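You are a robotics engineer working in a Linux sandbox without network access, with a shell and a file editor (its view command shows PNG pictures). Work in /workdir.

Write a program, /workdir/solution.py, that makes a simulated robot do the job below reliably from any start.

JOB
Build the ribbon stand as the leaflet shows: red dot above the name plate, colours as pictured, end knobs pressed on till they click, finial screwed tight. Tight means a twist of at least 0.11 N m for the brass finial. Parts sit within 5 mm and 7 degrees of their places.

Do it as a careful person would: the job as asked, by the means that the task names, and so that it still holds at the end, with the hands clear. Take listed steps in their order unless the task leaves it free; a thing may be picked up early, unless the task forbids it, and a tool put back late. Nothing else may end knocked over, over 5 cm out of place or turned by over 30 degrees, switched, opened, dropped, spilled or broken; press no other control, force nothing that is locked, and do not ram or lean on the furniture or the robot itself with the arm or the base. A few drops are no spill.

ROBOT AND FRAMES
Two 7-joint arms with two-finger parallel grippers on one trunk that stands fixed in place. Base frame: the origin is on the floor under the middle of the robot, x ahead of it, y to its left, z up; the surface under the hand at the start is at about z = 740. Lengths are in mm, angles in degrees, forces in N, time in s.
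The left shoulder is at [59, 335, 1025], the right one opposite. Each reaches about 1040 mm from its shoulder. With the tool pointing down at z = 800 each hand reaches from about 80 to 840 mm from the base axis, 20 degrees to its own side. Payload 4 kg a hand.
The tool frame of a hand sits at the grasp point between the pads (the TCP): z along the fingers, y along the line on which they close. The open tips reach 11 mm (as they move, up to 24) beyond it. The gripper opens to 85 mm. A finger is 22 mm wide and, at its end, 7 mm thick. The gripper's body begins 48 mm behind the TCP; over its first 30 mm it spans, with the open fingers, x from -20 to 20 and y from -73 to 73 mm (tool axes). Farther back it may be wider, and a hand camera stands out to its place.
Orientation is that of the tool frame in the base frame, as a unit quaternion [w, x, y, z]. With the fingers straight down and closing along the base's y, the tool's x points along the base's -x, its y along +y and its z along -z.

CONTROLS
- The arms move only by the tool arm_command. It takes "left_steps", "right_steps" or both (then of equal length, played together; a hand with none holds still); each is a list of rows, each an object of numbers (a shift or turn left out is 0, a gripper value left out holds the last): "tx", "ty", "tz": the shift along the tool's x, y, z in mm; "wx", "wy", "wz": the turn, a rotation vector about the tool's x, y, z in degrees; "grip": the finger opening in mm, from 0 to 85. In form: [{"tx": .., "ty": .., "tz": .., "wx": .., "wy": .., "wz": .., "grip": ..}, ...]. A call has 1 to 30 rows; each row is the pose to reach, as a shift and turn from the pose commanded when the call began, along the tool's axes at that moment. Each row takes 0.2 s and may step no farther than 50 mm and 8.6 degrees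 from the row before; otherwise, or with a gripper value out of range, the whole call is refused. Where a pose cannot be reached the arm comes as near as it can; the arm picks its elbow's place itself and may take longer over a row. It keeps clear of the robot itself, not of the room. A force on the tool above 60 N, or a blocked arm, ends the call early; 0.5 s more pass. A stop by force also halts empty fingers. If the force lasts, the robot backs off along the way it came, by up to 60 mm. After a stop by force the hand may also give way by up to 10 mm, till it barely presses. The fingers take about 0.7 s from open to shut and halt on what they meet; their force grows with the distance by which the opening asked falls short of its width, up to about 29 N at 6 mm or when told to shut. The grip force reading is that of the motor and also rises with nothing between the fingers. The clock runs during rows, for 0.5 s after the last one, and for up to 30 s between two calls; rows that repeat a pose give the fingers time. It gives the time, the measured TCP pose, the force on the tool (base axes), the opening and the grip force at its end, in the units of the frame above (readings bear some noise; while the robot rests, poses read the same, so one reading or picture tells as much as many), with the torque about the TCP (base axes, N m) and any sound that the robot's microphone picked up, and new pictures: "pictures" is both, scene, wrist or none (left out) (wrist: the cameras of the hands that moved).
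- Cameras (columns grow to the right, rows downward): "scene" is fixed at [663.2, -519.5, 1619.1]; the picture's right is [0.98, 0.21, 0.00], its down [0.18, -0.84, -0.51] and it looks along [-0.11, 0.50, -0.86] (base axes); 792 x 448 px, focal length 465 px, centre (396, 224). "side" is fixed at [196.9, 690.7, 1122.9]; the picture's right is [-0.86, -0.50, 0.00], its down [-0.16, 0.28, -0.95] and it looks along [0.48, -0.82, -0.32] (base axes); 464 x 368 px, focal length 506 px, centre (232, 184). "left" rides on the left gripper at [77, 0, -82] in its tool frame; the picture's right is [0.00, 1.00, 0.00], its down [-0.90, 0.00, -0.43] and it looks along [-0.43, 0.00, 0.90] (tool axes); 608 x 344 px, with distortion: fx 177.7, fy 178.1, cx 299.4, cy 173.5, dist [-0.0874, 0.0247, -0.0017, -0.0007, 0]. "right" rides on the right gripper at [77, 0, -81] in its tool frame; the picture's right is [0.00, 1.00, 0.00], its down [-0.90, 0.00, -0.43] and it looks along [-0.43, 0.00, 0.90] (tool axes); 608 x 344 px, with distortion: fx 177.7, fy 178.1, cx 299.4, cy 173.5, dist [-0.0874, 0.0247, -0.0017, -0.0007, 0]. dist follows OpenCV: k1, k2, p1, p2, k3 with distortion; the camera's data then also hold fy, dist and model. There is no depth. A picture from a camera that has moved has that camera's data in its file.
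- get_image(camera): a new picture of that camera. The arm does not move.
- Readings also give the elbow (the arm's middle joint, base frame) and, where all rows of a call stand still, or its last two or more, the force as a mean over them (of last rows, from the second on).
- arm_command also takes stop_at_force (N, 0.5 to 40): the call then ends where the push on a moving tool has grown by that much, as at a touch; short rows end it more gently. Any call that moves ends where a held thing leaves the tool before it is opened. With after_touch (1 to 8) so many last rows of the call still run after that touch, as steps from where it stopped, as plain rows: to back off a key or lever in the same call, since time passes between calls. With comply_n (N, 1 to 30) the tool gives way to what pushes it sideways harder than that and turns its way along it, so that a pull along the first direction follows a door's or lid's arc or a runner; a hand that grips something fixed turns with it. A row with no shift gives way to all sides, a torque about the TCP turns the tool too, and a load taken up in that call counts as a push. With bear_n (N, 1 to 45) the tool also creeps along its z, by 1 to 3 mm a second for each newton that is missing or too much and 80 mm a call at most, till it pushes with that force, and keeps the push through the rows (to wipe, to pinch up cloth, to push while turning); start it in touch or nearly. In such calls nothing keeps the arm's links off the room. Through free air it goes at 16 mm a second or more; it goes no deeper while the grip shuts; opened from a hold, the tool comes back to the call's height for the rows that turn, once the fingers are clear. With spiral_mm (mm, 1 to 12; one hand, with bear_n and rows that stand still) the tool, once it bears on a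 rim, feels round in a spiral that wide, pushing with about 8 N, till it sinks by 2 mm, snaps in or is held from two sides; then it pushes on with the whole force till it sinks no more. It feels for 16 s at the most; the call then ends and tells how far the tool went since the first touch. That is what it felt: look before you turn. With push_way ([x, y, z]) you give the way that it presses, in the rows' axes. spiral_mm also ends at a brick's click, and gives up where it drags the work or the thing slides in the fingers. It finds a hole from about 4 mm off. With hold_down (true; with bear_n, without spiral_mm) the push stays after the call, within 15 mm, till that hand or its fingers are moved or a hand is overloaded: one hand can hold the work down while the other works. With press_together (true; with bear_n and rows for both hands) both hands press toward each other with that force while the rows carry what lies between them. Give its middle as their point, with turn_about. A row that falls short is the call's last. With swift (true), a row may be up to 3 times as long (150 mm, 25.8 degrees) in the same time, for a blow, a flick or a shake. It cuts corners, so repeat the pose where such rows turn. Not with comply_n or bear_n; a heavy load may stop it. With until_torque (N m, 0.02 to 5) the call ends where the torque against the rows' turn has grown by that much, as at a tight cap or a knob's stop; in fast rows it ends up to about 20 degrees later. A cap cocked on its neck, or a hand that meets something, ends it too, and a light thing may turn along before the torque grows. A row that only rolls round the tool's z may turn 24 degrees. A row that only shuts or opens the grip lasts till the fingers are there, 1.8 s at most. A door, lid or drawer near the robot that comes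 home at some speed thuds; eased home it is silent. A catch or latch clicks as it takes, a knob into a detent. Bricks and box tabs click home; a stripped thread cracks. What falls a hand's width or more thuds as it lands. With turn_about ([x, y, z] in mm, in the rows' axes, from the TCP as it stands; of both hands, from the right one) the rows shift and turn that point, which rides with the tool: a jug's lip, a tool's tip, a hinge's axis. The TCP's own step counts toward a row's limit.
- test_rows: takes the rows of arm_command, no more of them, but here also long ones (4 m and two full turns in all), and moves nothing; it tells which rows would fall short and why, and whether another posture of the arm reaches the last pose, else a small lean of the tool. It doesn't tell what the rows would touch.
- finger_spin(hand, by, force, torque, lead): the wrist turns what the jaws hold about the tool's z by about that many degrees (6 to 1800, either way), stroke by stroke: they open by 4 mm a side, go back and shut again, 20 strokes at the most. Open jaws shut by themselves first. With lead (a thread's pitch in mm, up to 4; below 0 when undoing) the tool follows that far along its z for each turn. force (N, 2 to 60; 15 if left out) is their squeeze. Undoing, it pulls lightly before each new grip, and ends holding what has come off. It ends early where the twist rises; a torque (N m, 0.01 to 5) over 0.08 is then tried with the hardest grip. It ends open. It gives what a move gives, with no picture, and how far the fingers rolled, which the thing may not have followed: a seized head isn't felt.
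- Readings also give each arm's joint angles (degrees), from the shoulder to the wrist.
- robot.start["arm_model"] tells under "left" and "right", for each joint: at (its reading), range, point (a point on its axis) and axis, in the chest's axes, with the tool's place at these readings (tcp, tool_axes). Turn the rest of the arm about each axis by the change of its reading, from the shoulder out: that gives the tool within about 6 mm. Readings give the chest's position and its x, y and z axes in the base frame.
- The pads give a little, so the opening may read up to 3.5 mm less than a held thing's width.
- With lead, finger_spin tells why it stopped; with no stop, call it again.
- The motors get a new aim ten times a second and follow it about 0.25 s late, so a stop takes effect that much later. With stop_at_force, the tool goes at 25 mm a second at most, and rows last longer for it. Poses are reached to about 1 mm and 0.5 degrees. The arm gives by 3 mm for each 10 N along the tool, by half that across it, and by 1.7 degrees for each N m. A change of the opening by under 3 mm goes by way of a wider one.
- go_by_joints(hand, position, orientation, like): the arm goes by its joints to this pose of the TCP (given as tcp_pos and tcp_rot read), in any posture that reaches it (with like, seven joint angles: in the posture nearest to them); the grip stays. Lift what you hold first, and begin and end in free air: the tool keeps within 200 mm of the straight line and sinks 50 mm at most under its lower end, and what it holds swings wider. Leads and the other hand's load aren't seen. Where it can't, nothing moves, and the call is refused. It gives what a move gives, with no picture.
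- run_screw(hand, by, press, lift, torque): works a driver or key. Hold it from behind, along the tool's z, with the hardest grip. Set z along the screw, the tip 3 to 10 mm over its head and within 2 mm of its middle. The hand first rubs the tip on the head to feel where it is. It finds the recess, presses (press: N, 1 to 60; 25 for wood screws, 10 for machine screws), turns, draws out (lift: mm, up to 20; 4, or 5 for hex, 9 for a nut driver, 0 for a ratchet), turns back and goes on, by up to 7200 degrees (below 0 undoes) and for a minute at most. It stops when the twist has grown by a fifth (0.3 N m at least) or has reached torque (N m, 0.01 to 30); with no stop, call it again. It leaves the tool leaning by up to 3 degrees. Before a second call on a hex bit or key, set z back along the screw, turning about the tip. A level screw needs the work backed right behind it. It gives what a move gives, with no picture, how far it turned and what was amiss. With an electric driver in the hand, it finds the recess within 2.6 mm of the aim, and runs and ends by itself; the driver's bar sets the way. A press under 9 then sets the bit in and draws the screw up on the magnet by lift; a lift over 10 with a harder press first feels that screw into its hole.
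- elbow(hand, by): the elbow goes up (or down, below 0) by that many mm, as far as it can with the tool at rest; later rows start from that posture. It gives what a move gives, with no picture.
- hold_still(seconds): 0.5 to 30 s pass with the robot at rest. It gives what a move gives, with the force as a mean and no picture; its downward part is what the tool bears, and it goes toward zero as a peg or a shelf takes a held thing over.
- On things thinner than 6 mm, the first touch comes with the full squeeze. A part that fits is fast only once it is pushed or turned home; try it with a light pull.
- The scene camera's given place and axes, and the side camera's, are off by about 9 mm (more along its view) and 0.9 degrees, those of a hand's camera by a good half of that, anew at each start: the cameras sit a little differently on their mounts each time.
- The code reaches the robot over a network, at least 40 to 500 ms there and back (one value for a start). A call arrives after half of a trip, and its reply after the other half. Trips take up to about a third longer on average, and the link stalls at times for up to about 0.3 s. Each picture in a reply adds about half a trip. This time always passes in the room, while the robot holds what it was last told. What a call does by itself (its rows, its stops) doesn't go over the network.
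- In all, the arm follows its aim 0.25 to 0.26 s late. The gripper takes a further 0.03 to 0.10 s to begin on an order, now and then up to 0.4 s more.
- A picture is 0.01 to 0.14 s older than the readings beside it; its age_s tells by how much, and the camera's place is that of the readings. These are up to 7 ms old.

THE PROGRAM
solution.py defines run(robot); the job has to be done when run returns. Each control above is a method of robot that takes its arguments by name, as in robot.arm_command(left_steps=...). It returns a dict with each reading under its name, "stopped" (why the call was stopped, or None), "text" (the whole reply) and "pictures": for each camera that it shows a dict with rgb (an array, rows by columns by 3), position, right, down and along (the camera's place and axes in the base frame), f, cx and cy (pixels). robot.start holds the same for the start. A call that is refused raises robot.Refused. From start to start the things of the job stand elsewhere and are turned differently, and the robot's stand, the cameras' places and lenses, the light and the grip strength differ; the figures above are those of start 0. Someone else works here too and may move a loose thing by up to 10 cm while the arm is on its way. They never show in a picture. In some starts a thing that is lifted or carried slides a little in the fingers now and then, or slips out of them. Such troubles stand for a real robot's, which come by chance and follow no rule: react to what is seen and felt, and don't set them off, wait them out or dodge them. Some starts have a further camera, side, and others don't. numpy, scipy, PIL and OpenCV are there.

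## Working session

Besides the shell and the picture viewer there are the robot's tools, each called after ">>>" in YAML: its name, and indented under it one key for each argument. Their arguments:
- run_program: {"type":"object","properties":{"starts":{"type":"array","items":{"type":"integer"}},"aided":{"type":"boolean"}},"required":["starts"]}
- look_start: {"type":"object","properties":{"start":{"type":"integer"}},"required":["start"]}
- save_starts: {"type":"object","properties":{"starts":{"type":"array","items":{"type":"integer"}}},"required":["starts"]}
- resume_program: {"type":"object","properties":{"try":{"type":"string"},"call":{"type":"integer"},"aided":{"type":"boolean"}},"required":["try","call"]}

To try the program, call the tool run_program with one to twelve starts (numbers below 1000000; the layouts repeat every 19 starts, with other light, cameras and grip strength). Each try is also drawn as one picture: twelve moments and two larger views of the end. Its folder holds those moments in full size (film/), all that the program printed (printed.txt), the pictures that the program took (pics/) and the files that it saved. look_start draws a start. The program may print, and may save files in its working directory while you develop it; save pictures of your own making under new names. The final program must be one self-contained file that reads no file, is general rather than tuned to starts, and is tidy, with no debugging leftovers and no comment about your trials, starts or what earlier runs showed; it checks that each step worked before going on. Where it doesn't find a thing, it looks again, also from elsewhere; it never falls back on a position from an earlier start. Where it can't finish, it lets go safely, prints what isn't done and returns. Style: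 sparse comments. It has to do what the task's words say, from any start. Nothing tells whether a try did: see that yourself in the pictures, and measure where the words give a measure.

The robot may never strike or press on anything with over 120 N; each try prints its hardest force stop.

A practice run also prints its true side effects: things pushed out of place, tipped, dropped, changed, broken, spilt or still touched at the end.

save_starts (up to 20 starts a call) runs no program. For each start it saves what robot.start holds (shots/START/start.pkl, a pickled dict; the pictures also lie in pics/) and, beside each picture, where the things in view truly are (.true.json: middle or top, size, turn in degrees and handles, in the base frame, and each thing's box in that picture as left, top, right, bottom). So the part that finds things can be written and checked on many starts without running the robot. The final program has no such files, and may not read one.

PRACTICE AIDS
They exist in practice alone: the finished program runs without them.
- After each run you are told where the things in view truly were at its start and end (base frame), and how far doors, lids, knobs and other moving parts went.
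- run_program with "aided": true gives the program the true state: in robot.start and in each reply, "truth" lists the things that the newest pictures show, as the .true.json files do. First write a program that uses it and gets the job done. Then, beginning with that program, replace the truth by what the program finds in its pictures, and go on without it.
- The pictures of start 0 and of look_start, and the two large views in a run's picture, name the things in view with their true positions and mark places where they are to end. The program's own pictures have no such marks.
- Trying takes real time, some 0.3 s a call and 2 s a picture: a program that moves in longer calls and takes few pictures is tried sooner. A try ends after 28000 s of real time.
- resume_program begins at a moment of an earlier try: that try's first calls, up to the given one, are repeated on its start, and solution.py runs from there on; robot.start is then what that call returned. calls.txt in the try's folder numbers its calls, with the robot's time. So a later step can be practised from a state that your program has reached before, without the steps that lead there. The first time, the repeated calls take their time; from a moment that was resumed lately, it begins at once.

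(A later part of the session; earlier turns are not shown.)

```bash
cd /workdir && cat src/e_arm.py && cat src/f_plan.py
```

```text
# ---------------------------------------------------------------- the arms

SHOULDER_JOINT, UPPER_ARM, FOREARM, WRIST = vec(60, 330, 1025), 420.8, 314.3, vec(0, 0, -309.4)
JOINT_MIDDLE, JOINT_SPAN = vec(0, 52, 0, 77, 0, 62, 0), vec(160, 48, 160, 62, 160, 49, 162)
ELBOW_OUT = 12.0
HEAVY_REACH = 560.0
CAMERA = vec(77, 0, -82)
PARK = (390, 470, 1110, 90, 0)
STRIDE = vec(1, 1, 1, 4, 5, 2)


def about_z_y(first, second):
    return turn(first * Z) @ turn(second * Y)


def bearing(v):
    return heading(v), np.degrees(np.arctan2(np.hypot(v[0], v[1]), v[2]))


def paced(poses, mm, degrees, eased=True):
    """Poses along a path, at most so far apart."""
    spans = [max(1e-6, *np.divide(a.apart(b), (mm, degrees))) for a, b in zip(poses, poses[1:])]
    marks = np.cumsum([0] + spans)
    counts = np.arange(1, np.ceil(marks[-1]) + (3 if eased else 1))
    speeds = np.minimum(np.minimum(counts, counts[::-1]), 3 if eased else 1)
    places = np.interp(np.cumsum(speeds) / speeds.sum() * marks[-1], marks, np.arange(len(poses)))
    legs = np.minimum(places.astype(int), len(spans) - 1)
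    return [poses[k].toward(poses[k + 1], place - k) for k, place in zip(legs, places)]


class Hand:
    def __init__(self, robot, readings, name):
        self.robot, self.readings, self.name = robot, readings, name
        self.side = 1 if name == "left" else -1
        self.mirror = np.diag([1.0, self.side, 1.0])
        self.mount, self.other = Mount(), None
        self.aim, self.load, self.hold, self.width = self.pose, None, None, 0.0
        self.asked, self.sounds = 85.0, ""

    @property
    def pose(self):
        w, x, y, z = self.readings[f"{self.name}_tcp_rot"]
        return Pose(self.readings[f"{self.name}_tcp_pos"], Rotation.from_quat([x, y, z, w]).as_matrix())

    @property
    def opening(self):
        return min(float(self.readings[f"{self.name}_grip_width"]), 85.0)

    @property
    def force(self):
        return vec(*self.readings[f"{self.name}_contact_force"])

    def station(self, x, y, z, yaw, tilt):
        return Pose((x, self.side * y, z), leaning(self.side * yaw, tilt))

    def elbow(self, wrist):
        """Where the elbow is kept for a place of the wrist: high and a little outward."""
        reach = self.mirror @ wrist - SHOULDER_JOINT
        length, way = norm(reach), unit(reach)
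        along = min((UPPER_ARM ** 2 - FOREARM ** 2 + length ** 2) / (2 * length), UPPER_ARM)
        up = unit(across(Z, way))
        aside = np.sqrt(UPPER_ARM ** 2 - along ** 2) * (cos(ELBOW_OUT) * up + sin(ELBOW_OUT) * cross(up, way))
        return self.mirror @ (SHOULDER_JOINT + along * way + aside)

    def forearm(self, wrist):
        """The first four joint angles and the forearm's axes, as of a left arm."""
        elbow = self.elbow(wrist)
        q1, q2 = bearing(self.mirror @ elbow - SHOULDER_JOINT)
        axes = about_z_y(q1, q2)
        q3, q4 = bearing(self.mirror @ (wrist - elbow) @ axes)
        return (-q1, q2, q3, q4), axes @ about_z_y(q3, q4)

    def joints(self, pose):
        angles, axes = self.forearm(pose.out(WRIST))
        rest = axes.T @ self.mirror @ pose.R @ self.mirror
        return vec(*angles, *bearing(rest[:, 2]), -heading(rest[2]))

    def stance(self, pose):
        """The wrist's place and its three joint angles."""
        return np.r_[pose.out(WRIST), self.joints(pose)[4:]]

    def pose_of(self, stance):
        R = self.forearm(stance[:3])[1] @ about_z_y(*stance[3:5]) @ turn((stance[5] + 180) * Z)
        return Pose(stance[:3], self.mirror @ R @ self.mirror) @ Pose(-WRIST)

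    def strain(self, pose):
        """0 with all joints in the middle of their ranges, 1 with one of them near its end."""
        return np.max(np.abs(self.joints(pose) - JOINT_MIDDLE) / JOINT_SPAN)

    def lever(self, pose):
        """How far out from the shoulder the weight of the hand and a heavy load hangs."""
        return norm((self.mirror @ pose.out(0.6 * WRIST) - SHOULDER_JOINT)[:2])

    def balls(self, pose=None, opening=None):
        pose = pose or self.pose
        local = hand_balls(round(opening or self.opening))
        forearm = np.linspace(pose.out(WRIST), self.elbow(pose.out(WRIST)), 5)[1:]
        return np.vstack([np.c_[pose.out(local[:, :3]), local[:, 3]], np.c_[forearm, np.full(4, 55.0)]])

    def call(self, control, **arguments):
        try:
            reply = getattr(self.robot, control)(**arguments)
        except self.robot.Refused as refusal:
            raise Trouble(f"the {self.name} arm cannot do that: {refusal}") from None
        self.readings.update(reply)
        self.sounds += " ".join(row for row in reply["text"].splitlines() if "heard" in row)
        return reply

    def act(self, aim, control, **arguments):
        """Makes a move that should end at the aim; tells why it stopped, if it did."""
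        stopped = self.call(control, **arguments)["stopped"]
        astray = stopped or max(aim.apart(self.pose)) > 2
        self.aim = self.pose if astray else aim.toward(self.pose, 0.5)
        self.check_load()
        return stopped

    def check_load(self):
        if self.load:
            self.load.pose = self.pose @ self.hold
            if self.opening < max(0.4 * self.width, self.asked + 1.2):
                load, self.load = self.load, None
                raise Dropped(load, "slipped out of the fingers")

    def tool_for(self, goal, like):
        """The tool pose nearest to like that brings the held part to the goal."""
        if not self.load.shape.round:
            return goal @ self.hold.inverse()
        R = swing(like.R @ self.hold.axis, goal.axis) @ like.R
        return Pose(goal.p - R @ self.hold.p, R)

    def follow(self, poses, **options):
        for first in range(0, len(poses), 30):
            batch = poses[first:first + 30]
            steps = [self.aim.inverse() @ pose for pose in batch]
            rows = [dict(zip(("tx", "ty", "tz", "wx", "wy", "wz"), map(float, [*step.p, *turn_of(step.R)])))
                    for step in steps]
            stopped = self.act(batch[-1], "arm_command", **{f"{self.name}_steps": rows}, **options)
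            if stopped:
                return stopped
        return None

    def move(self, *poses, mm=40):
        stopped = self.follow(paced([self.aim, *poses], mm, 7))
        if stopped or max(self.pose.apart(poses[-1])) > 10:
            raise Trouble(f"the {self.name} hand did not get through ({stopped or 'out of reach'})")

    def shift(self, by, mm=15):
        self.move(self.aim.shifted(by), mm=mm)

    def feel(self, pose, force, mm, **options):
        """Goes on slowly till it meets with that force; tells whether it did."""
        mm = max(mm, norm(pose.p - self.aim.p) / 29)
        return bool(self.follow(paced([self.aim, pose], mm, 2, False), stop_at_force=force, **options))

    def slide(self, by, force):
        """Feels its way straight on, giving way to the sides."""
        return self.feel(self.aim.shifted(by), force, 1.5, comply_n=1)

    def wiggle(self, way):
        """Circles while it bears lightly along the way, then gives way to what pushes from the side."""
        aside = 2.3 * swing(Z, way)[:, 0]
        poses = [self.aim.shifted(turn(phase * way) @ aside) for phase in range(0, 1080, 45)]
        self.follow(poses + 4 * [self.aim], bear_n=3, push_way=(way @ self.aim.R).tolist())
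        self.shift(np.clip(0.35 * across(self.force, way), -2, 2) - way)

    def grip(self, opening):
        self.asked = opening
        self.act(self.aim, "arm_command", **{f"{self.name}_steps": [{"grip": float(opening)}, {}]})

    def let_go(self, opening):
        self.load = None
        self.grip(min(opening, 85))

    def spin(self, by, **options):
        return self.act(self.aim, "finger_spin", hand=self.name, by=by, force=20, lead=1 if by > 0 else -1, **options)

    def go_by_joints(self, pose):
        x, y, z, w = map(float, Rotation.from_matrix(pose.R).as_quat())
        self.act(pose, "go_by_joints", hand=self.name, position=pose.p.tolist(), orientation=[w, x, y, z],
                 like=self.joints(pose).tolist())

    def raise_elbow(self):
        off = self.elbow(self.pose.out(WRIST)) - self.readings[f"{self.name}_elbow"]
        if norm(off) > 80 and off[2] > 10:
            self.act(self.aim, "elbow", hand=self.name, by=float(off[2]))

    def look(self):
        picture = self.call("get_image", camera=self.name)["pictures"][self.name]
        body = Thing(Shape("wrist", [Cone(-370, -70, 48), Box((30, 97), (-45, 45), (-168, -80))], radius=380),
                     self.other.pose)
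        blinds = [gripper(hand.pose, hand.opening) for hand in (self, self.other)] + [body]
        return View(picture, self.mount, blinds, self.pose)


# ---------------------------------------------------------------- planning

class Grip:
    """A tool pose on a part, which may be turned about the part's axis to any of the sides."""

    def __init__(self, width, tool, sides=None, slack=24):
        self.width, self.tool, self.sides, self.opening = width, tool, sides, min(width + slack, 85)

    def tools(self, pose):
        return [pose @ Pose(R=turn(side * Z)) @ self.tool for side in self.sides or range(0, 360, 15)]


def astride(width, low, tilt, depth=10.4, sides=None):
    """The pads on either side of the axis, tilted from it, with their tips no lower on the part than low."""
    height = low + 11 * abs(sin(tilt)) + depth * cos(tilt)
    return Grip(width, Pose(height * Z, leaning(0, tilt)) @ Pose((depth - tip_reach(width)) * Z), sides)


def pinches(width, heights, depths, sides=None, endwise=False):
    """Close-fitting grips from all around, across the axis or on the two ends."""
    turns = [turn(90 * X), turn(-90 * X)] if endwise else [leaning(0, tilt) for tilt in range(0, 360, 18)]
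    return [Grip(width, Pose(height * Z, R) @ Pose((aside, 0, depth - tip_reach(width))), sides, 9)
            for height in heights for depth in depths for R in turns for aside in ((0, 9, -9) if endwise else [0])]


HOVER = 65.0
FLAT = (-45, -60, -75, -90, 75, 60)
GRIPS = {
    FOOT: [astride(width, 15.5, tilt, sides=sides) for tilt in (0, 20, -20, 40, -40)
           for width, sides in ((43, (0, 180)), (55, (90, 270)))],
    POST: [astride(width, 160 - abs(tilt) / 2, tilt, 10.4 if abs(tilt) < 45 else 5, sides)
           for tilt in (0, 20, -20, 35, -35, -50, -65, 65) for width, sides in ((28, (0, 180)), (40, (90, 270)))],
    FINIAL: [astride(29, 7, tilt) for tilt in (0, 15, 30, -30, 45)] + [astride(29, 9, tilt, 6) for tilt in FLAT],
    ARM: [astride(15, 36, tilt) for tilt in (30, 40, 20, 50, -30, 60, -45, -60)]
    + [astride(15, 39, tilt, (5.8 - 11 * cos(tilt)) / abs(sin(tilt))) for tilt in FLAT],
    SPOOL: [astride(56, 3, tilt) for tilt in (30, 40, 20, 50, -30, 0, -15, *FLAT)],
    KNOB: [astride(28, 2, tilt) for tilt in (30, 40, 20, 50, -30, 0, -15)] + [astride(28, 1, tilt, 6) for tilt in FLAT]
    + [astride(28, 7, tilt, 5) for tilt in (-135, -150, 180)],
}
PINCHES = {
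    POST: pinches(28, (100, 60, 145), [6], (0, 180)) + pinches(40, (100, 60, 145), [6], (90, 270)),
    FINIAL: pinches(29, [20], [5]),
    ARM: pinches(15, (40, 55, 70), (4.5, 0)) + pinches(12, (6, 17), (4.5, 0))
    + pinches(82, [41], (4.5, 2), endwise=True),
    SPOOL: pinches(56, [15], (9, 3)) + pinches(30, [15], (3, -12), endwise=True),
    KNOB: pinches(28, [9], (5, 0)) + pinches(21, [10.5], (7, -1), endwise=True),
}


class Move:
    """One hand's way to take a part from where it is, first along out, to a goal."""

    def __init__(self, hand, grip, part, start, pick, put=None, goal=None, out=Z):
        self.hand, self.grip, self.part, self.start = hand, grip, part, start
        self.pick, self.put, self.goal, self.out = pick, put, goal, out


def squared(hold, shape):
    """The pose in the tool frame into which the pads push a part."""
    if shape.round:
        R = swing(hold.axis, across(hold.axis, Y))
    else:
        side = hold.R[:, np.abs(hold.R[1]).argmax()]
        R = swing(side * np.sign(side[1]), Y)
    hold = hold.turned(R, np.zeros(3))
    return hold.shifted(-hold.p[1] * Y)


class Planner:
    def __init__(self, scene, hands):
        self.scene, self.hands, self.dice = scene, hands, np.random.default_rng(0)

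    def cost(self, hand, poses, opening, ignoring=()):
        """Low where a hand takes these poses with ease and with room to spare, infinite where it cannot."""
        strain = 0
        for pose in poses:
            strain = max(strain, hand.strain(pose))
            if strain > 1:
                return np.inf
        balls = np.vstack([hand.balls(pose, opening) for pose in poses])
        if (balls[:, 2] - balls[:, 3]).min() < TABLE + 1:
            return np.inf
        bay = np.minimum(balls[:, :3] - hand.other.station(*PARK).p - 80 * Z, (np.inf, np.inf, 0))
        gap = min(self.scene.clearance(balls, ignoring).min(), (norm(bay) - balls[:, 3]).min() - 115)
        return np.inf if gap < 1.5 else strain ** 4 + 3 * max(1 - gap / 25, 0) ** 2

    def visit_costs(self, hand, grip, part, pose, way, hosts=()):
        """The cost of each tool pose of a grip, reached against the way out."""
        costs = []
        for tool in grip.tools(pose):
            cost = self.cost(hand, [tool.shifted(d * way) for d in (0, 25, HOVER)], grip.opening, (part, *hosts))
            if way[2] < 0.5:
                cost += 2 + 4 * tool.axis[2]
            if part.shape is FOOT:
                cost += max(hand.lever(tool) - HEAVY_REACH, 0) / 6
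            costs.append(cost)
        return np.array(costs)

    def carry(self, part, start, goal, way=Z, hosts=()):
        """The best move of a part from a start to a goal that is left along the way, or None."""
        starts = [start]
        if part.shape is SPOOL and abs(start.axis[2]) < 0.9 and start is not goal:
            starts.append(start.turned(turn(180 * start.R[:, 0]), part.at(start).middle))
        best, least = None, np.inf
        for rank, grip in enumerate(GRIPS[part.shape]):
            for hand, pose in itertools.product([hand for hand in self.hands if hand.side * way[1] > -0.5], starts):
                puts = self.visit_costs(hand, grip, part, goal, way, hosts)
                if puts.min() == np.inf:
                    continue
                picks = puts if start is goal else self.visit_costs(hand, grip, part, pose, Z)
                i, j = [(picks + puts).argmin()] * 2 if grip.sides else (picks.argmin(), puts.argmin())
                if picks[i] + puts[j] + 0.5 * rank < least:
                    least = picks[i] + puts[j] + 0.5 * rank
                    best = Move(hand, grip, part, pose, grip.tools(pose)[i], grip.tools(goal)[j], goal)
            if least < 3.5 + 0.7 * rank:
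                break
        return best

    def extraction(self, part):
        """A move that only gets a part out of a tight place, or None."""
        best, least = None, np.inf
        snug = min(self.scene.clearance(part.balls, [part]).min(), 0) - 0.5
        holds = [(grip, tool) for grip in PINCHES[part.shape] for tool in grip.tools(part.pose)
                 if tool.axis[2] < -0.3 and abs(tool.R[2, 1]) < 0.55 and self.bites(part, tool, grip.width)]
        for (grip, tool), hand in itertools.product(holds, self.hands):
            awkward = norm(across(part.middle - tool.p, tool.axis)) / 60 + 2 * abs(tool.R[2, 1]) + tool.axis[2] \
                + (grip.width - grip.opening) / 2
            if awkward + self.cost(hand, [tool], grip.opening, [part]) >= least:
                continue
            for out in (Z, unit(Z - tool.axis), -tool.axis, unit(across(-tool.axis, Z) + 0.25 * Z)):
                shifts = [d * out for d in (0, 8, 20, 40, HOVER)]
                cost = awkward + self.cost(hand, [tool.shifted(shift) for shift in shifts], grip.opening, [part])
                swept = np.vstack([part.at(part.pose.shifted(shift)).balls for shift in shifts])
                if cost < least and self.scene.clearance(swept, [part]).min() > snug:
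                    best, least = Move(hand, grip, part, part.pose, tool, out=out), cost
        return best

    @staticmethod
    def bites(part, tool, width):
        """Whether the pads would meet the part well within their rims."""
        gaps = [part.distance(tool.out(grid(np.linspace(-half, half, 12), [width / 2], tip_reach(width) - backs))).min()
                for half, backs in ((7, np.arange(4, 22, 1.5)), (12, np.arange(-1, 38, 1.5)))]
        return np.abs(gaps).max() < 0.1

    def put_tool(self, hand, goal):
        """The best tool pose in which to set the held part down at a goal, or None."""
        tools = [goal @ Pose(R=turn(roll * Z)) @ hand.hold.inverse()
                 for roll in (range(0, 360, 15) if hand.load.shape.round else [0])]
        costs = [self.cost(hand, [tool.shifted(2 * Z), tool.shifted(HOVER * Z)], min(hand.width + 24, 85), [hand.load])
                 for tool in tools]
        return tools[np.argmin(costs)] if min(costs) < np.inf else None

    def free_spots(self, part, near):
        """Places on the table with room for a part, well apart, the handiest first."""
        spots = self.scene.table.spots(20, 70)
        radius = np.clip(45, part.shape.radius, part.shape.bulk)
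        gaps = self.scene.clearance(np.c_[spots + 8 * Z, np.full(len(spots), radius)], [part])
        rating = norm(spots[:, :2] - near[:2]) - 3 * gaps
        chosen = []
        for k in np.argsort(rating):
            if gaps[k] > 20 and all(norm(spots[k] - spot) > 55 for spot in chosen):
                chosen.append(spots[k])
                if len(chosen) == 6:
                    break
        return [spot * (1, 1, 0) for spot in chosen]

    def stopovers(self, part, near):
        """Poses in which to set a part down: upright for choice, else lying."""
        spots, shape, poses = self.free_spots(part, near), part.shape, []
        for rest in shape.rests:
            if abs(rest.axis[2]) > 0.9:
                poses += [Pose(spot, turn(yaw * Z)) @ rest for spot in spots
                          for yaw in ([0] if shape.round else range(0, 360, 90))]
            else:
                poses += [Pose(spot, turn(yaw * Z)) @ rest @ Pose(R=turn(roll * Z)) for spot in spots[:3]
                          for yaw in (115, -115, 180, 50, -50) for roll in ([0] if shape.round else (0, 180))]
        return [pose for pose in poses if self.scene.clearance(part.at(pose).balls, [part]).min() > 10
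                and self.scene.table.inside(part.at(pose).balls[:, :3]).min() > 20]

    def relay(self, part, goal, hosts):
        """A move to a place on the table from which the part can go to its goal, or at least nearer to it."""
        fallback = None
        for pose in self.stopovers(part, vec(450, 0, 0) + 100 * goal.axis):
            move = self.carry(part, part.pose, pose)
            if move and self.carry(part, pose, goal, goal.axis, hosts):
                return move
            fallback = fallback or move
        return fallback

    def site(self):
        """Where the foot should stand so that each hand has one side of the post before it."""
        foot = self.scene.one(FOOT)
        yaw, steps = np.copysign(90, heading(foot.pose.R[:, 0])), np.arange(-120, 121, 20)
        options = [(-60, foot.pose)] + [(0, Pose(foot.pose.p + shift, turn((yaw + more) * Z)))
                                        for shift in grid(steps, steps, [0]) for more in (0, -12, 12)]
        rated = []
        for rating, pose in options:
            balls, skew = foot.at(pose).balls, abs(wrap(heading(pose.R[:, 0]) - 90, 180))
            gap = self.scene.clearance(balls, [foot]).min()
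            covers = any(foot.at(pose).distance(other.pose.p + Z) < 0 for other in self.scene.besides(foot))
            if gap > 10 and skew < 16 and not covers and self.scene.table.inside(balls[:, :3]).min() > 30:
                off = norm(np.maximum(np.abs(pose.p[:2] - (540, 20)) - 50, 0))
                rated.append((rating + 0.3 * norm(pose.p - foot.pose.p) + off + 2 * skew - 2 * min(gap, 40), pose))
        return [pose for _, pose in sorted(rated, key=lambda option: option[0])[:8]]

    def vantage(self, hand, target, ways, busy=None):
        """A pose from which a hand's camera sees the target from one of these offsets, or None."""
        busy = hand.other.balls() if busy is None else busy
        best, least = None, np.inf
        for rank, way in enumerate(ways):
            for sight in ((-0.2, 0, 1), (-0.25, 0.65, 0.9), (-0.25, -0.65, 0.9)):
                facing = swing(unit(vec(*sight)), -unit(way))
                for roll in range(0, 360, 20):
                    R = turn(roll * unit(way)) @ facing
                    pose = Pose(target + way - R @ CAMERA, R)
                    cost = self.cost(hand, [pose], 85) + 1 + R[2, 2] + 0.2 * rank if R[2, 2] < -0.4 else np.inf
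                    uncrossed = hand.side * (pose.out(WRIST) - hand.other.pose.out(WRIST))[1] > 0
                    if cost < least and uncrossed and self.gaps(hand, pose, busy, 85).min() > 28:
                        best, least = pose, cost
            if least < 0.7 + 0.3 * rank:
                break
        return best

    def gaps(self, hand, pose, busy, opening=None):
        """The room round each ball of a hand and its load."""
        balls = hand.balls(pose, opening)
        if hand.load:
            balls = np.vstack([balls, hand.load.at(pose @ hand.hold).balls])
        apart = np.minimum((norm(balls[:, None, :3] - busy[:, :3]) - busy[:, 3]).min(1) - 15, balls[:, 2] - TABLE)
        return np.minimum(self.scene.clearance(balls, [hand.load]), apart - balls[:, 3])

    def route(self, hand, goal, room):
        """A short path to the goal that keeps so far from everything and well above the table, or None."""
        busy = hand.other.balls()
        ends = [(pose, self.gaps(hand, pose, busy) - 3) for pose in (hand.aim, goal)]

        def clear(stance):
            pose = hand.pose_of(stance)
            floor = min(TABLE + 160, *(end.p[2] - 10 + max(norm((pose.p - end.p)[:2]) - 100, 0) for end, _ in ends))
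            needed = np.min([gaps + 0.08 * norm(pose.p - end.p) for end, gaps in ends], 0)
            return pose.p[2] > floor and hand.strain(pose) < 1.08 \
                and np.all(self.gaps(hand, pose, busy) > np.minimum(needed, room))

        nodes = [hand.stance(end.shifted(up * Z - back * across(end.axis, Z)))
                 for up in (0, 50, 110, 180) for back in (0, 50, 100) for end, _ in ends]
        nodes += [nodes[0] + self.dice.random(6) * (nodes[1] - nodes[0])
                  + self.dice.normal((-30, 0, 130, 0, 0, 0), 80 / STRIDE) for _ in range(100)]
        nodes = np.array(nodes[:2] + list(filter(clear, nodes[2:])))
        lengths = norm((nodes[:, None] - nodes) * STRIDE) + 40

        @functools.lru_cache(None)
        def leg(i, j):
            stances = np.linspace(nodes[i], nodes[j], int(lengths[i, j] / 20))[1:]
            return all(map(clear, [*stances[3::4], *stances])) and list(map(hand.pose_of, stances))

        for _ in range(600):
            onward, at, path = csgraph.dijkstra(lengths, indices=1, return_predecessors=True)[1], 0, []
            if onward[0] < 0:
                break
            while at != 1 and leg(at, onward[at]):
                path, at = path + leg(at, onward[at]), onward[at]
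            if at == 1:
                return path
            lengths[at, onward[at]] = lengths[onward[at], at] = 0
        return None
```

```bash
cd /workdir && cat src/g_handle.py && cat txt.py && cat build.sh
```

```text
# ---------------------------------------------------------------- looking about and handling

class Handler:
    SURVEY = ((480, 420, 1060, 90, 20), (500, 180, 1050, 180, 25), (500, 20, 1050, 255, -10),
              (480, 130, 1050, 10, 10), (480, 200, 1050, 90, 50))

    def __init__(self, robot):
        readings = dict(robot.start)
        self.hands = [Hand(robot, readings, name) for name in ("left", "right")]
        self.hands[0].other, self.hands[1].other = self.hands[::-1]
        self.scene = Scene()
        self.planner = Planner(self.scene, self.hands)

    def travel(self, hand, goal):
        if max(hand.pose.apart(goal)) < 4:
            return
        hand.raise_elbow()
        path = self.planner.route(hand, goal, 30) or self.planner.route(hand, goal, 12)
        if not path:
            raise Trouble(f"the {hand.name} hand has no clear way")
        hand.move(*path, mm=25 if hand.load else 40)

    def park(self, hand):
        try:
            self.travel(hand, hand.station(*PARK))
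        except Trouble:
            if hand.load or hand.pose.p[2] < PARK[2] - 30:
                raise
            hand.go_by_joints(hand.station(*PARK))

    def look(self, hand):
        view = hand.look()
        self.scene.balance(view)
        return view

    def look_from(self, hand, pose):
        self.travel(hand, pose)
        if hand.opening < 80:
            hand.grip(85)
        return self.look(hand)

    def survey(self, stations, shift):
        views = []
        for hand in self.hands:
            self.park(hand.other)
            views += [self.look_from(hand, hand.station(*station).shifted(shift)) for station in stations]
        return views

    def close_views(self, target, sides, up):
        """Looks at a place from these sides, from about so many degrees above it."""
        hand = self.hands[bool(target[1] < 0)]
        self.park(hand.other)
        views = []
        for side in sides:
            ways = [distance * turn((side + aside) * Z) @ vec(cos(up + higher), 0, sin(up + higher))
                    for higher, distance in ((0, 200), (15, 240), (25, 380)) for aside in (0, 25, -25)]
            pose = self.planner.vantage(hand, target, ways)
            if pose:
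                views.append(self.look_from(hand, pose))
        return views

    def begin(self):
        for hand in self.hands:
            hand.shift(max(PARK[2] - hand.pose.p[2], 0) * Z, 40)
        for hand in sorted(self.hands, key=lambda hand: -abs(hand.pose.p[1])):
            hand.go_by_joints(hand.station(*PARK))
        for shift in ((0, 0, 0), (40, 0, 10), (-40, 0, 10)):
            self.scene.things = []
            try:
                return self.scene.take_stock(self.survey(self.SURVEY, shift))
            except Trouble as trouble:
                print(f"Looking again: {trouble}.")
        raise Trouble("the kit was not all found")

    def refind(self, thing, views):
        """Searches the table for a thing that is no longer where it was; tells whether it is found."""
        scene, shape = self.scene, thing.shape
        riders = scene.riders(thing)
        others = scene.besides(*riders)
        for found in scene.hunt(shape, views, others)[:3]:
            if shape.round:
                close = self.close_views(found.middle, (100, 180, 260), 50)
                found = found if found.host else settle(found, shape.rests, close + views, others)
                if agreement(found, close or views, others) < 0.52:
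                    continue
            if shape is HOLDER:
                found.pose.R = turn(wrap(heading((thing.pose.R.T @ found.pose.R)[:, 0]), 90) * Z) @ thing.pose.R
            thing.host, moved = found.host, found.pose @ thing.pose.inverse()
            for rider in riders:
                rider.pose = moved @ rider.pose
            return True
        return False

    def review(self, suspect):
        """Looks the table over and brings the scene up to date."""
        scene, views = self.scene, []
        shift = self.planner.dice.uniform((-40, -30, 20), (40, 30, 30))
        for stations in (self.SURVEY[1::3], self.SURVEY[:1] + self.SURVEY[2:4]):
            views += self.survey(stations, shift)
            strays = [thing for thing in scene.loose() if not scene.confirm(thing, resting(thing), views, (3, 2, 1.5))
                      or (thing is suspect and thing.shape.round)]
            for thing in strays:
                if thing.shape.round and (thing is suspect or scene.gone(thing, views)):
                    scene.lose(thing)
            strays = [thing for thing in strays if not thing.shape.round and not self.refind(thing, views)]
            mixed_up = sum(thing.shape is SPOOL for thing in scene.missing) > 1
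            for thing in list(scene.missing):
                if self.refind(thing, views):
                    scene.missing.remove(thing)
                    scene.things.append(thing)
            if mixed_up:
                scene.name_colours(views)
            if not strays and not scene.missing:
                return

    def check_hold(self, hand, views):
        """Sees how the part sits in the fingers, where it may have slid; tells whether it is seen."""
        x, y, z = hand.pose.R.T
        part, others = hand.load, self.scene.besides(hand.load)
        fit([([part], freedoms((x, z), (y,), 0.3, 0.4))], views, others, (2, 1.5))

        def doubt(trial):
            slid = norm(trial.middle - part.middle)
            return (1.8 if part.shape.bulk < 30 else 0.4) * slid - merit(trial, views, others)

        for turns in ([0], [-14, 14]):
            trials = [part.at(part.pose.turned(turn(by * y), hand.pose.p).shifted(aside * x + out * z))
                      for aside, out, by in grid(range(-12, 13, 6), range(-12, 13, 6), turns)]
            for count, reaches in ((6, (7, 4, 2)), (1, (4, 3, 2, 1.5))):
                for trial in trials:
                    fit([([trial], freedoms((x, z), (y,), 3, 4))], views, others, reaches)
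                trials = sorted(trials, key=doubt)[:count]
            if doubt(trials[0]) < doubt(part) - 4:
                part.pose = trials[0].pose
            if agreement(part, views, others) > 0.33:
                hand.hold = hand.pose.inverse() @ part.pose
                return True
        part.pose = hand.pose @ hand.hold
        return False

    def grasp(self, hand, part, grip, tool, way):
        """Goes in against the way and shuts the fingers on the part, gently if it is a light one."""
        hand.move(tool.shifted(45 * way), mm=15)
        if not hand.feel(tool, 6 if way[2] > 0.5 else 4, 4.5):
            hand.grip(grip.width - 4 if part.shape.round else 0)
            if -2.6 < hand.opening - grip.width < 3:
                hand.load, hand.width, part.host = part, hand.opening, None
                hand.hold = squared(hand.pose.inverse() @ part.pose, part.shape)
                return
            hand.grip(grip.opening)
        hand.move(tool.shifted(HOVER * way), mm=15)
        raise Lost(part, "was not between the fingers")

    def pick_up(self, move):
        hand, part, scene = move.hand, move.part, self.scene
        self.park(hand.other)
        hand.grip(move.grip.opening)
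        self.travel(hand, move.pick.shifted(HOVER * move.out))
        part.pose, body = move.start, part.host or part
        for _ in range(4):
            before, views = part.middle, [self.look(hand)]
            if not scene.confirm(body, resting(body), views):
                raise Lost(body, "is not where it was")
            if norm(part.middle - before) < 2.5:
                break
        for other in scene.loose():
            if norm(other.middle - part.middle) < 200 and scene.gone(other, views):
                raise Lost(other, "is not where it was")
        self.grasp(hand, part, move.grip, part.pose @ move.start.inverse() @ move.pick, move.out)
        tool = hand.aim
        if hand.follow(paced([tool, tool.shifted(HOVER * move.out)], 8, 7)):
            hand.feel(tool, 10, 4.5)
            hand.let_go(move.grip.opening)
            hand.shift(HOVER * move.out)
            raise Lost(part, "could not be lifted")

    def set_down(self, hand, goal, like):
        """Puts the held part down; tells whether the place was free."""
        part = hand.load
        self.travel(hand, hand.tool_for(goal, like).shifted(HOVER * Z))
        self.check_hold(hand, [self.look(hand)])
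        tool = hand.tool_for(goal, like)
        hand.move(tool.shifted(45 * Z), mm=10)
        if not hand.feel(tool.shifted(6 * Z), 8, 4.5):
            hand.feel(tool.shifted(-10 * Z), 4, 1.2)
        if part.pose.p[2] - goal.p[2] > 9:
            hand.shift(50 * Z)
            return False
        hand.let_go(hand.width + 24)
        part.pose = goal
        hand.shift(HOVER * Z)
        if not self.scene.confirm(part, resting(part), [self.look(hand)]):
            raise Lost(part, "did not stay where it was put")
        return True

    def shift_part(self, move):
        self.pick_up(move)
        if not self.set_down(move.hand, move.goal, move.put):
            raise Trouble(f"something is in the way of the {move.part}")

    def put_aside(self, hand):
        """Sets the held part down in a free place or, failing that, on what is below it."""
        part = hand.load
        self.park(hand.other)
        tried = []
        for goal in self.planner.stopovers(part, (part.middle + (450, 150 * hand.side, 0)) / 2):
            if len(tried) < 3 and all(norm(goal.p - place) > 50 for place in tried):
                tool = self.planner.put_tool(hand, goal)
                if tool and self.set_down(hand, goal, tool):
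                    return
                tried += [goal.p] * bool(tool)
        hand.feel(hand.aim.shifted((TABLE - hand.aim.p[2]) * Z), 4, 4.5)
        hand.let_go(hand.width + 24)
        hand.shift(HOVER * Z)
        raise Lost(part, "had to be put down where it was")


import glob,pickle,re,collections,sys,numpy as np
C=collections.defaultdict(set)
for p in sys.argv[1].split(','):
 for d in sorted(glob.glob('runs/%s_*'%p)):
    c,l=pickle.load(open(d+'/log.pkl','rb'))
    for n,(name,k,r) in enumerate(c):
        for x in r['text'].split('\n'):
            if not x.startswith(('left_','right_','clock','chest')): C[re.sub(r'-?[\d.]+','#',x).replace('left','H').replace('right','H')[:150]].add(d[5:].replace('start',''))
    p,half,yaw=l[-1]['table']
    E={h:np.array([r[h+'_elbow'] for _,_,r in c if h+'_elbow' in r]) for h in('left','right')}
    u=np.array([-np.sin(np.radians(yaw)),np.cos(np.radians(yaw)),0])
    print(d[5:].replace('start',''),'%.0f/%.0f'%(half[1]-((E['left']-p)@u).max(),half[1]+((E['right']-p)@u).min()),end='; ')
print()
for k,v in C.items(): print(len(v),k,sorted(v) if len(v)<6 else '')
cd /workdir
cat src/*.py > solution.py
[ "$1" = dev ] && sed "s/^_DROP = 0/_DROP = ${2:-0}/" devwrap.py >> solution.py
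python3 -c "import solution" && wc -l solution.py
```

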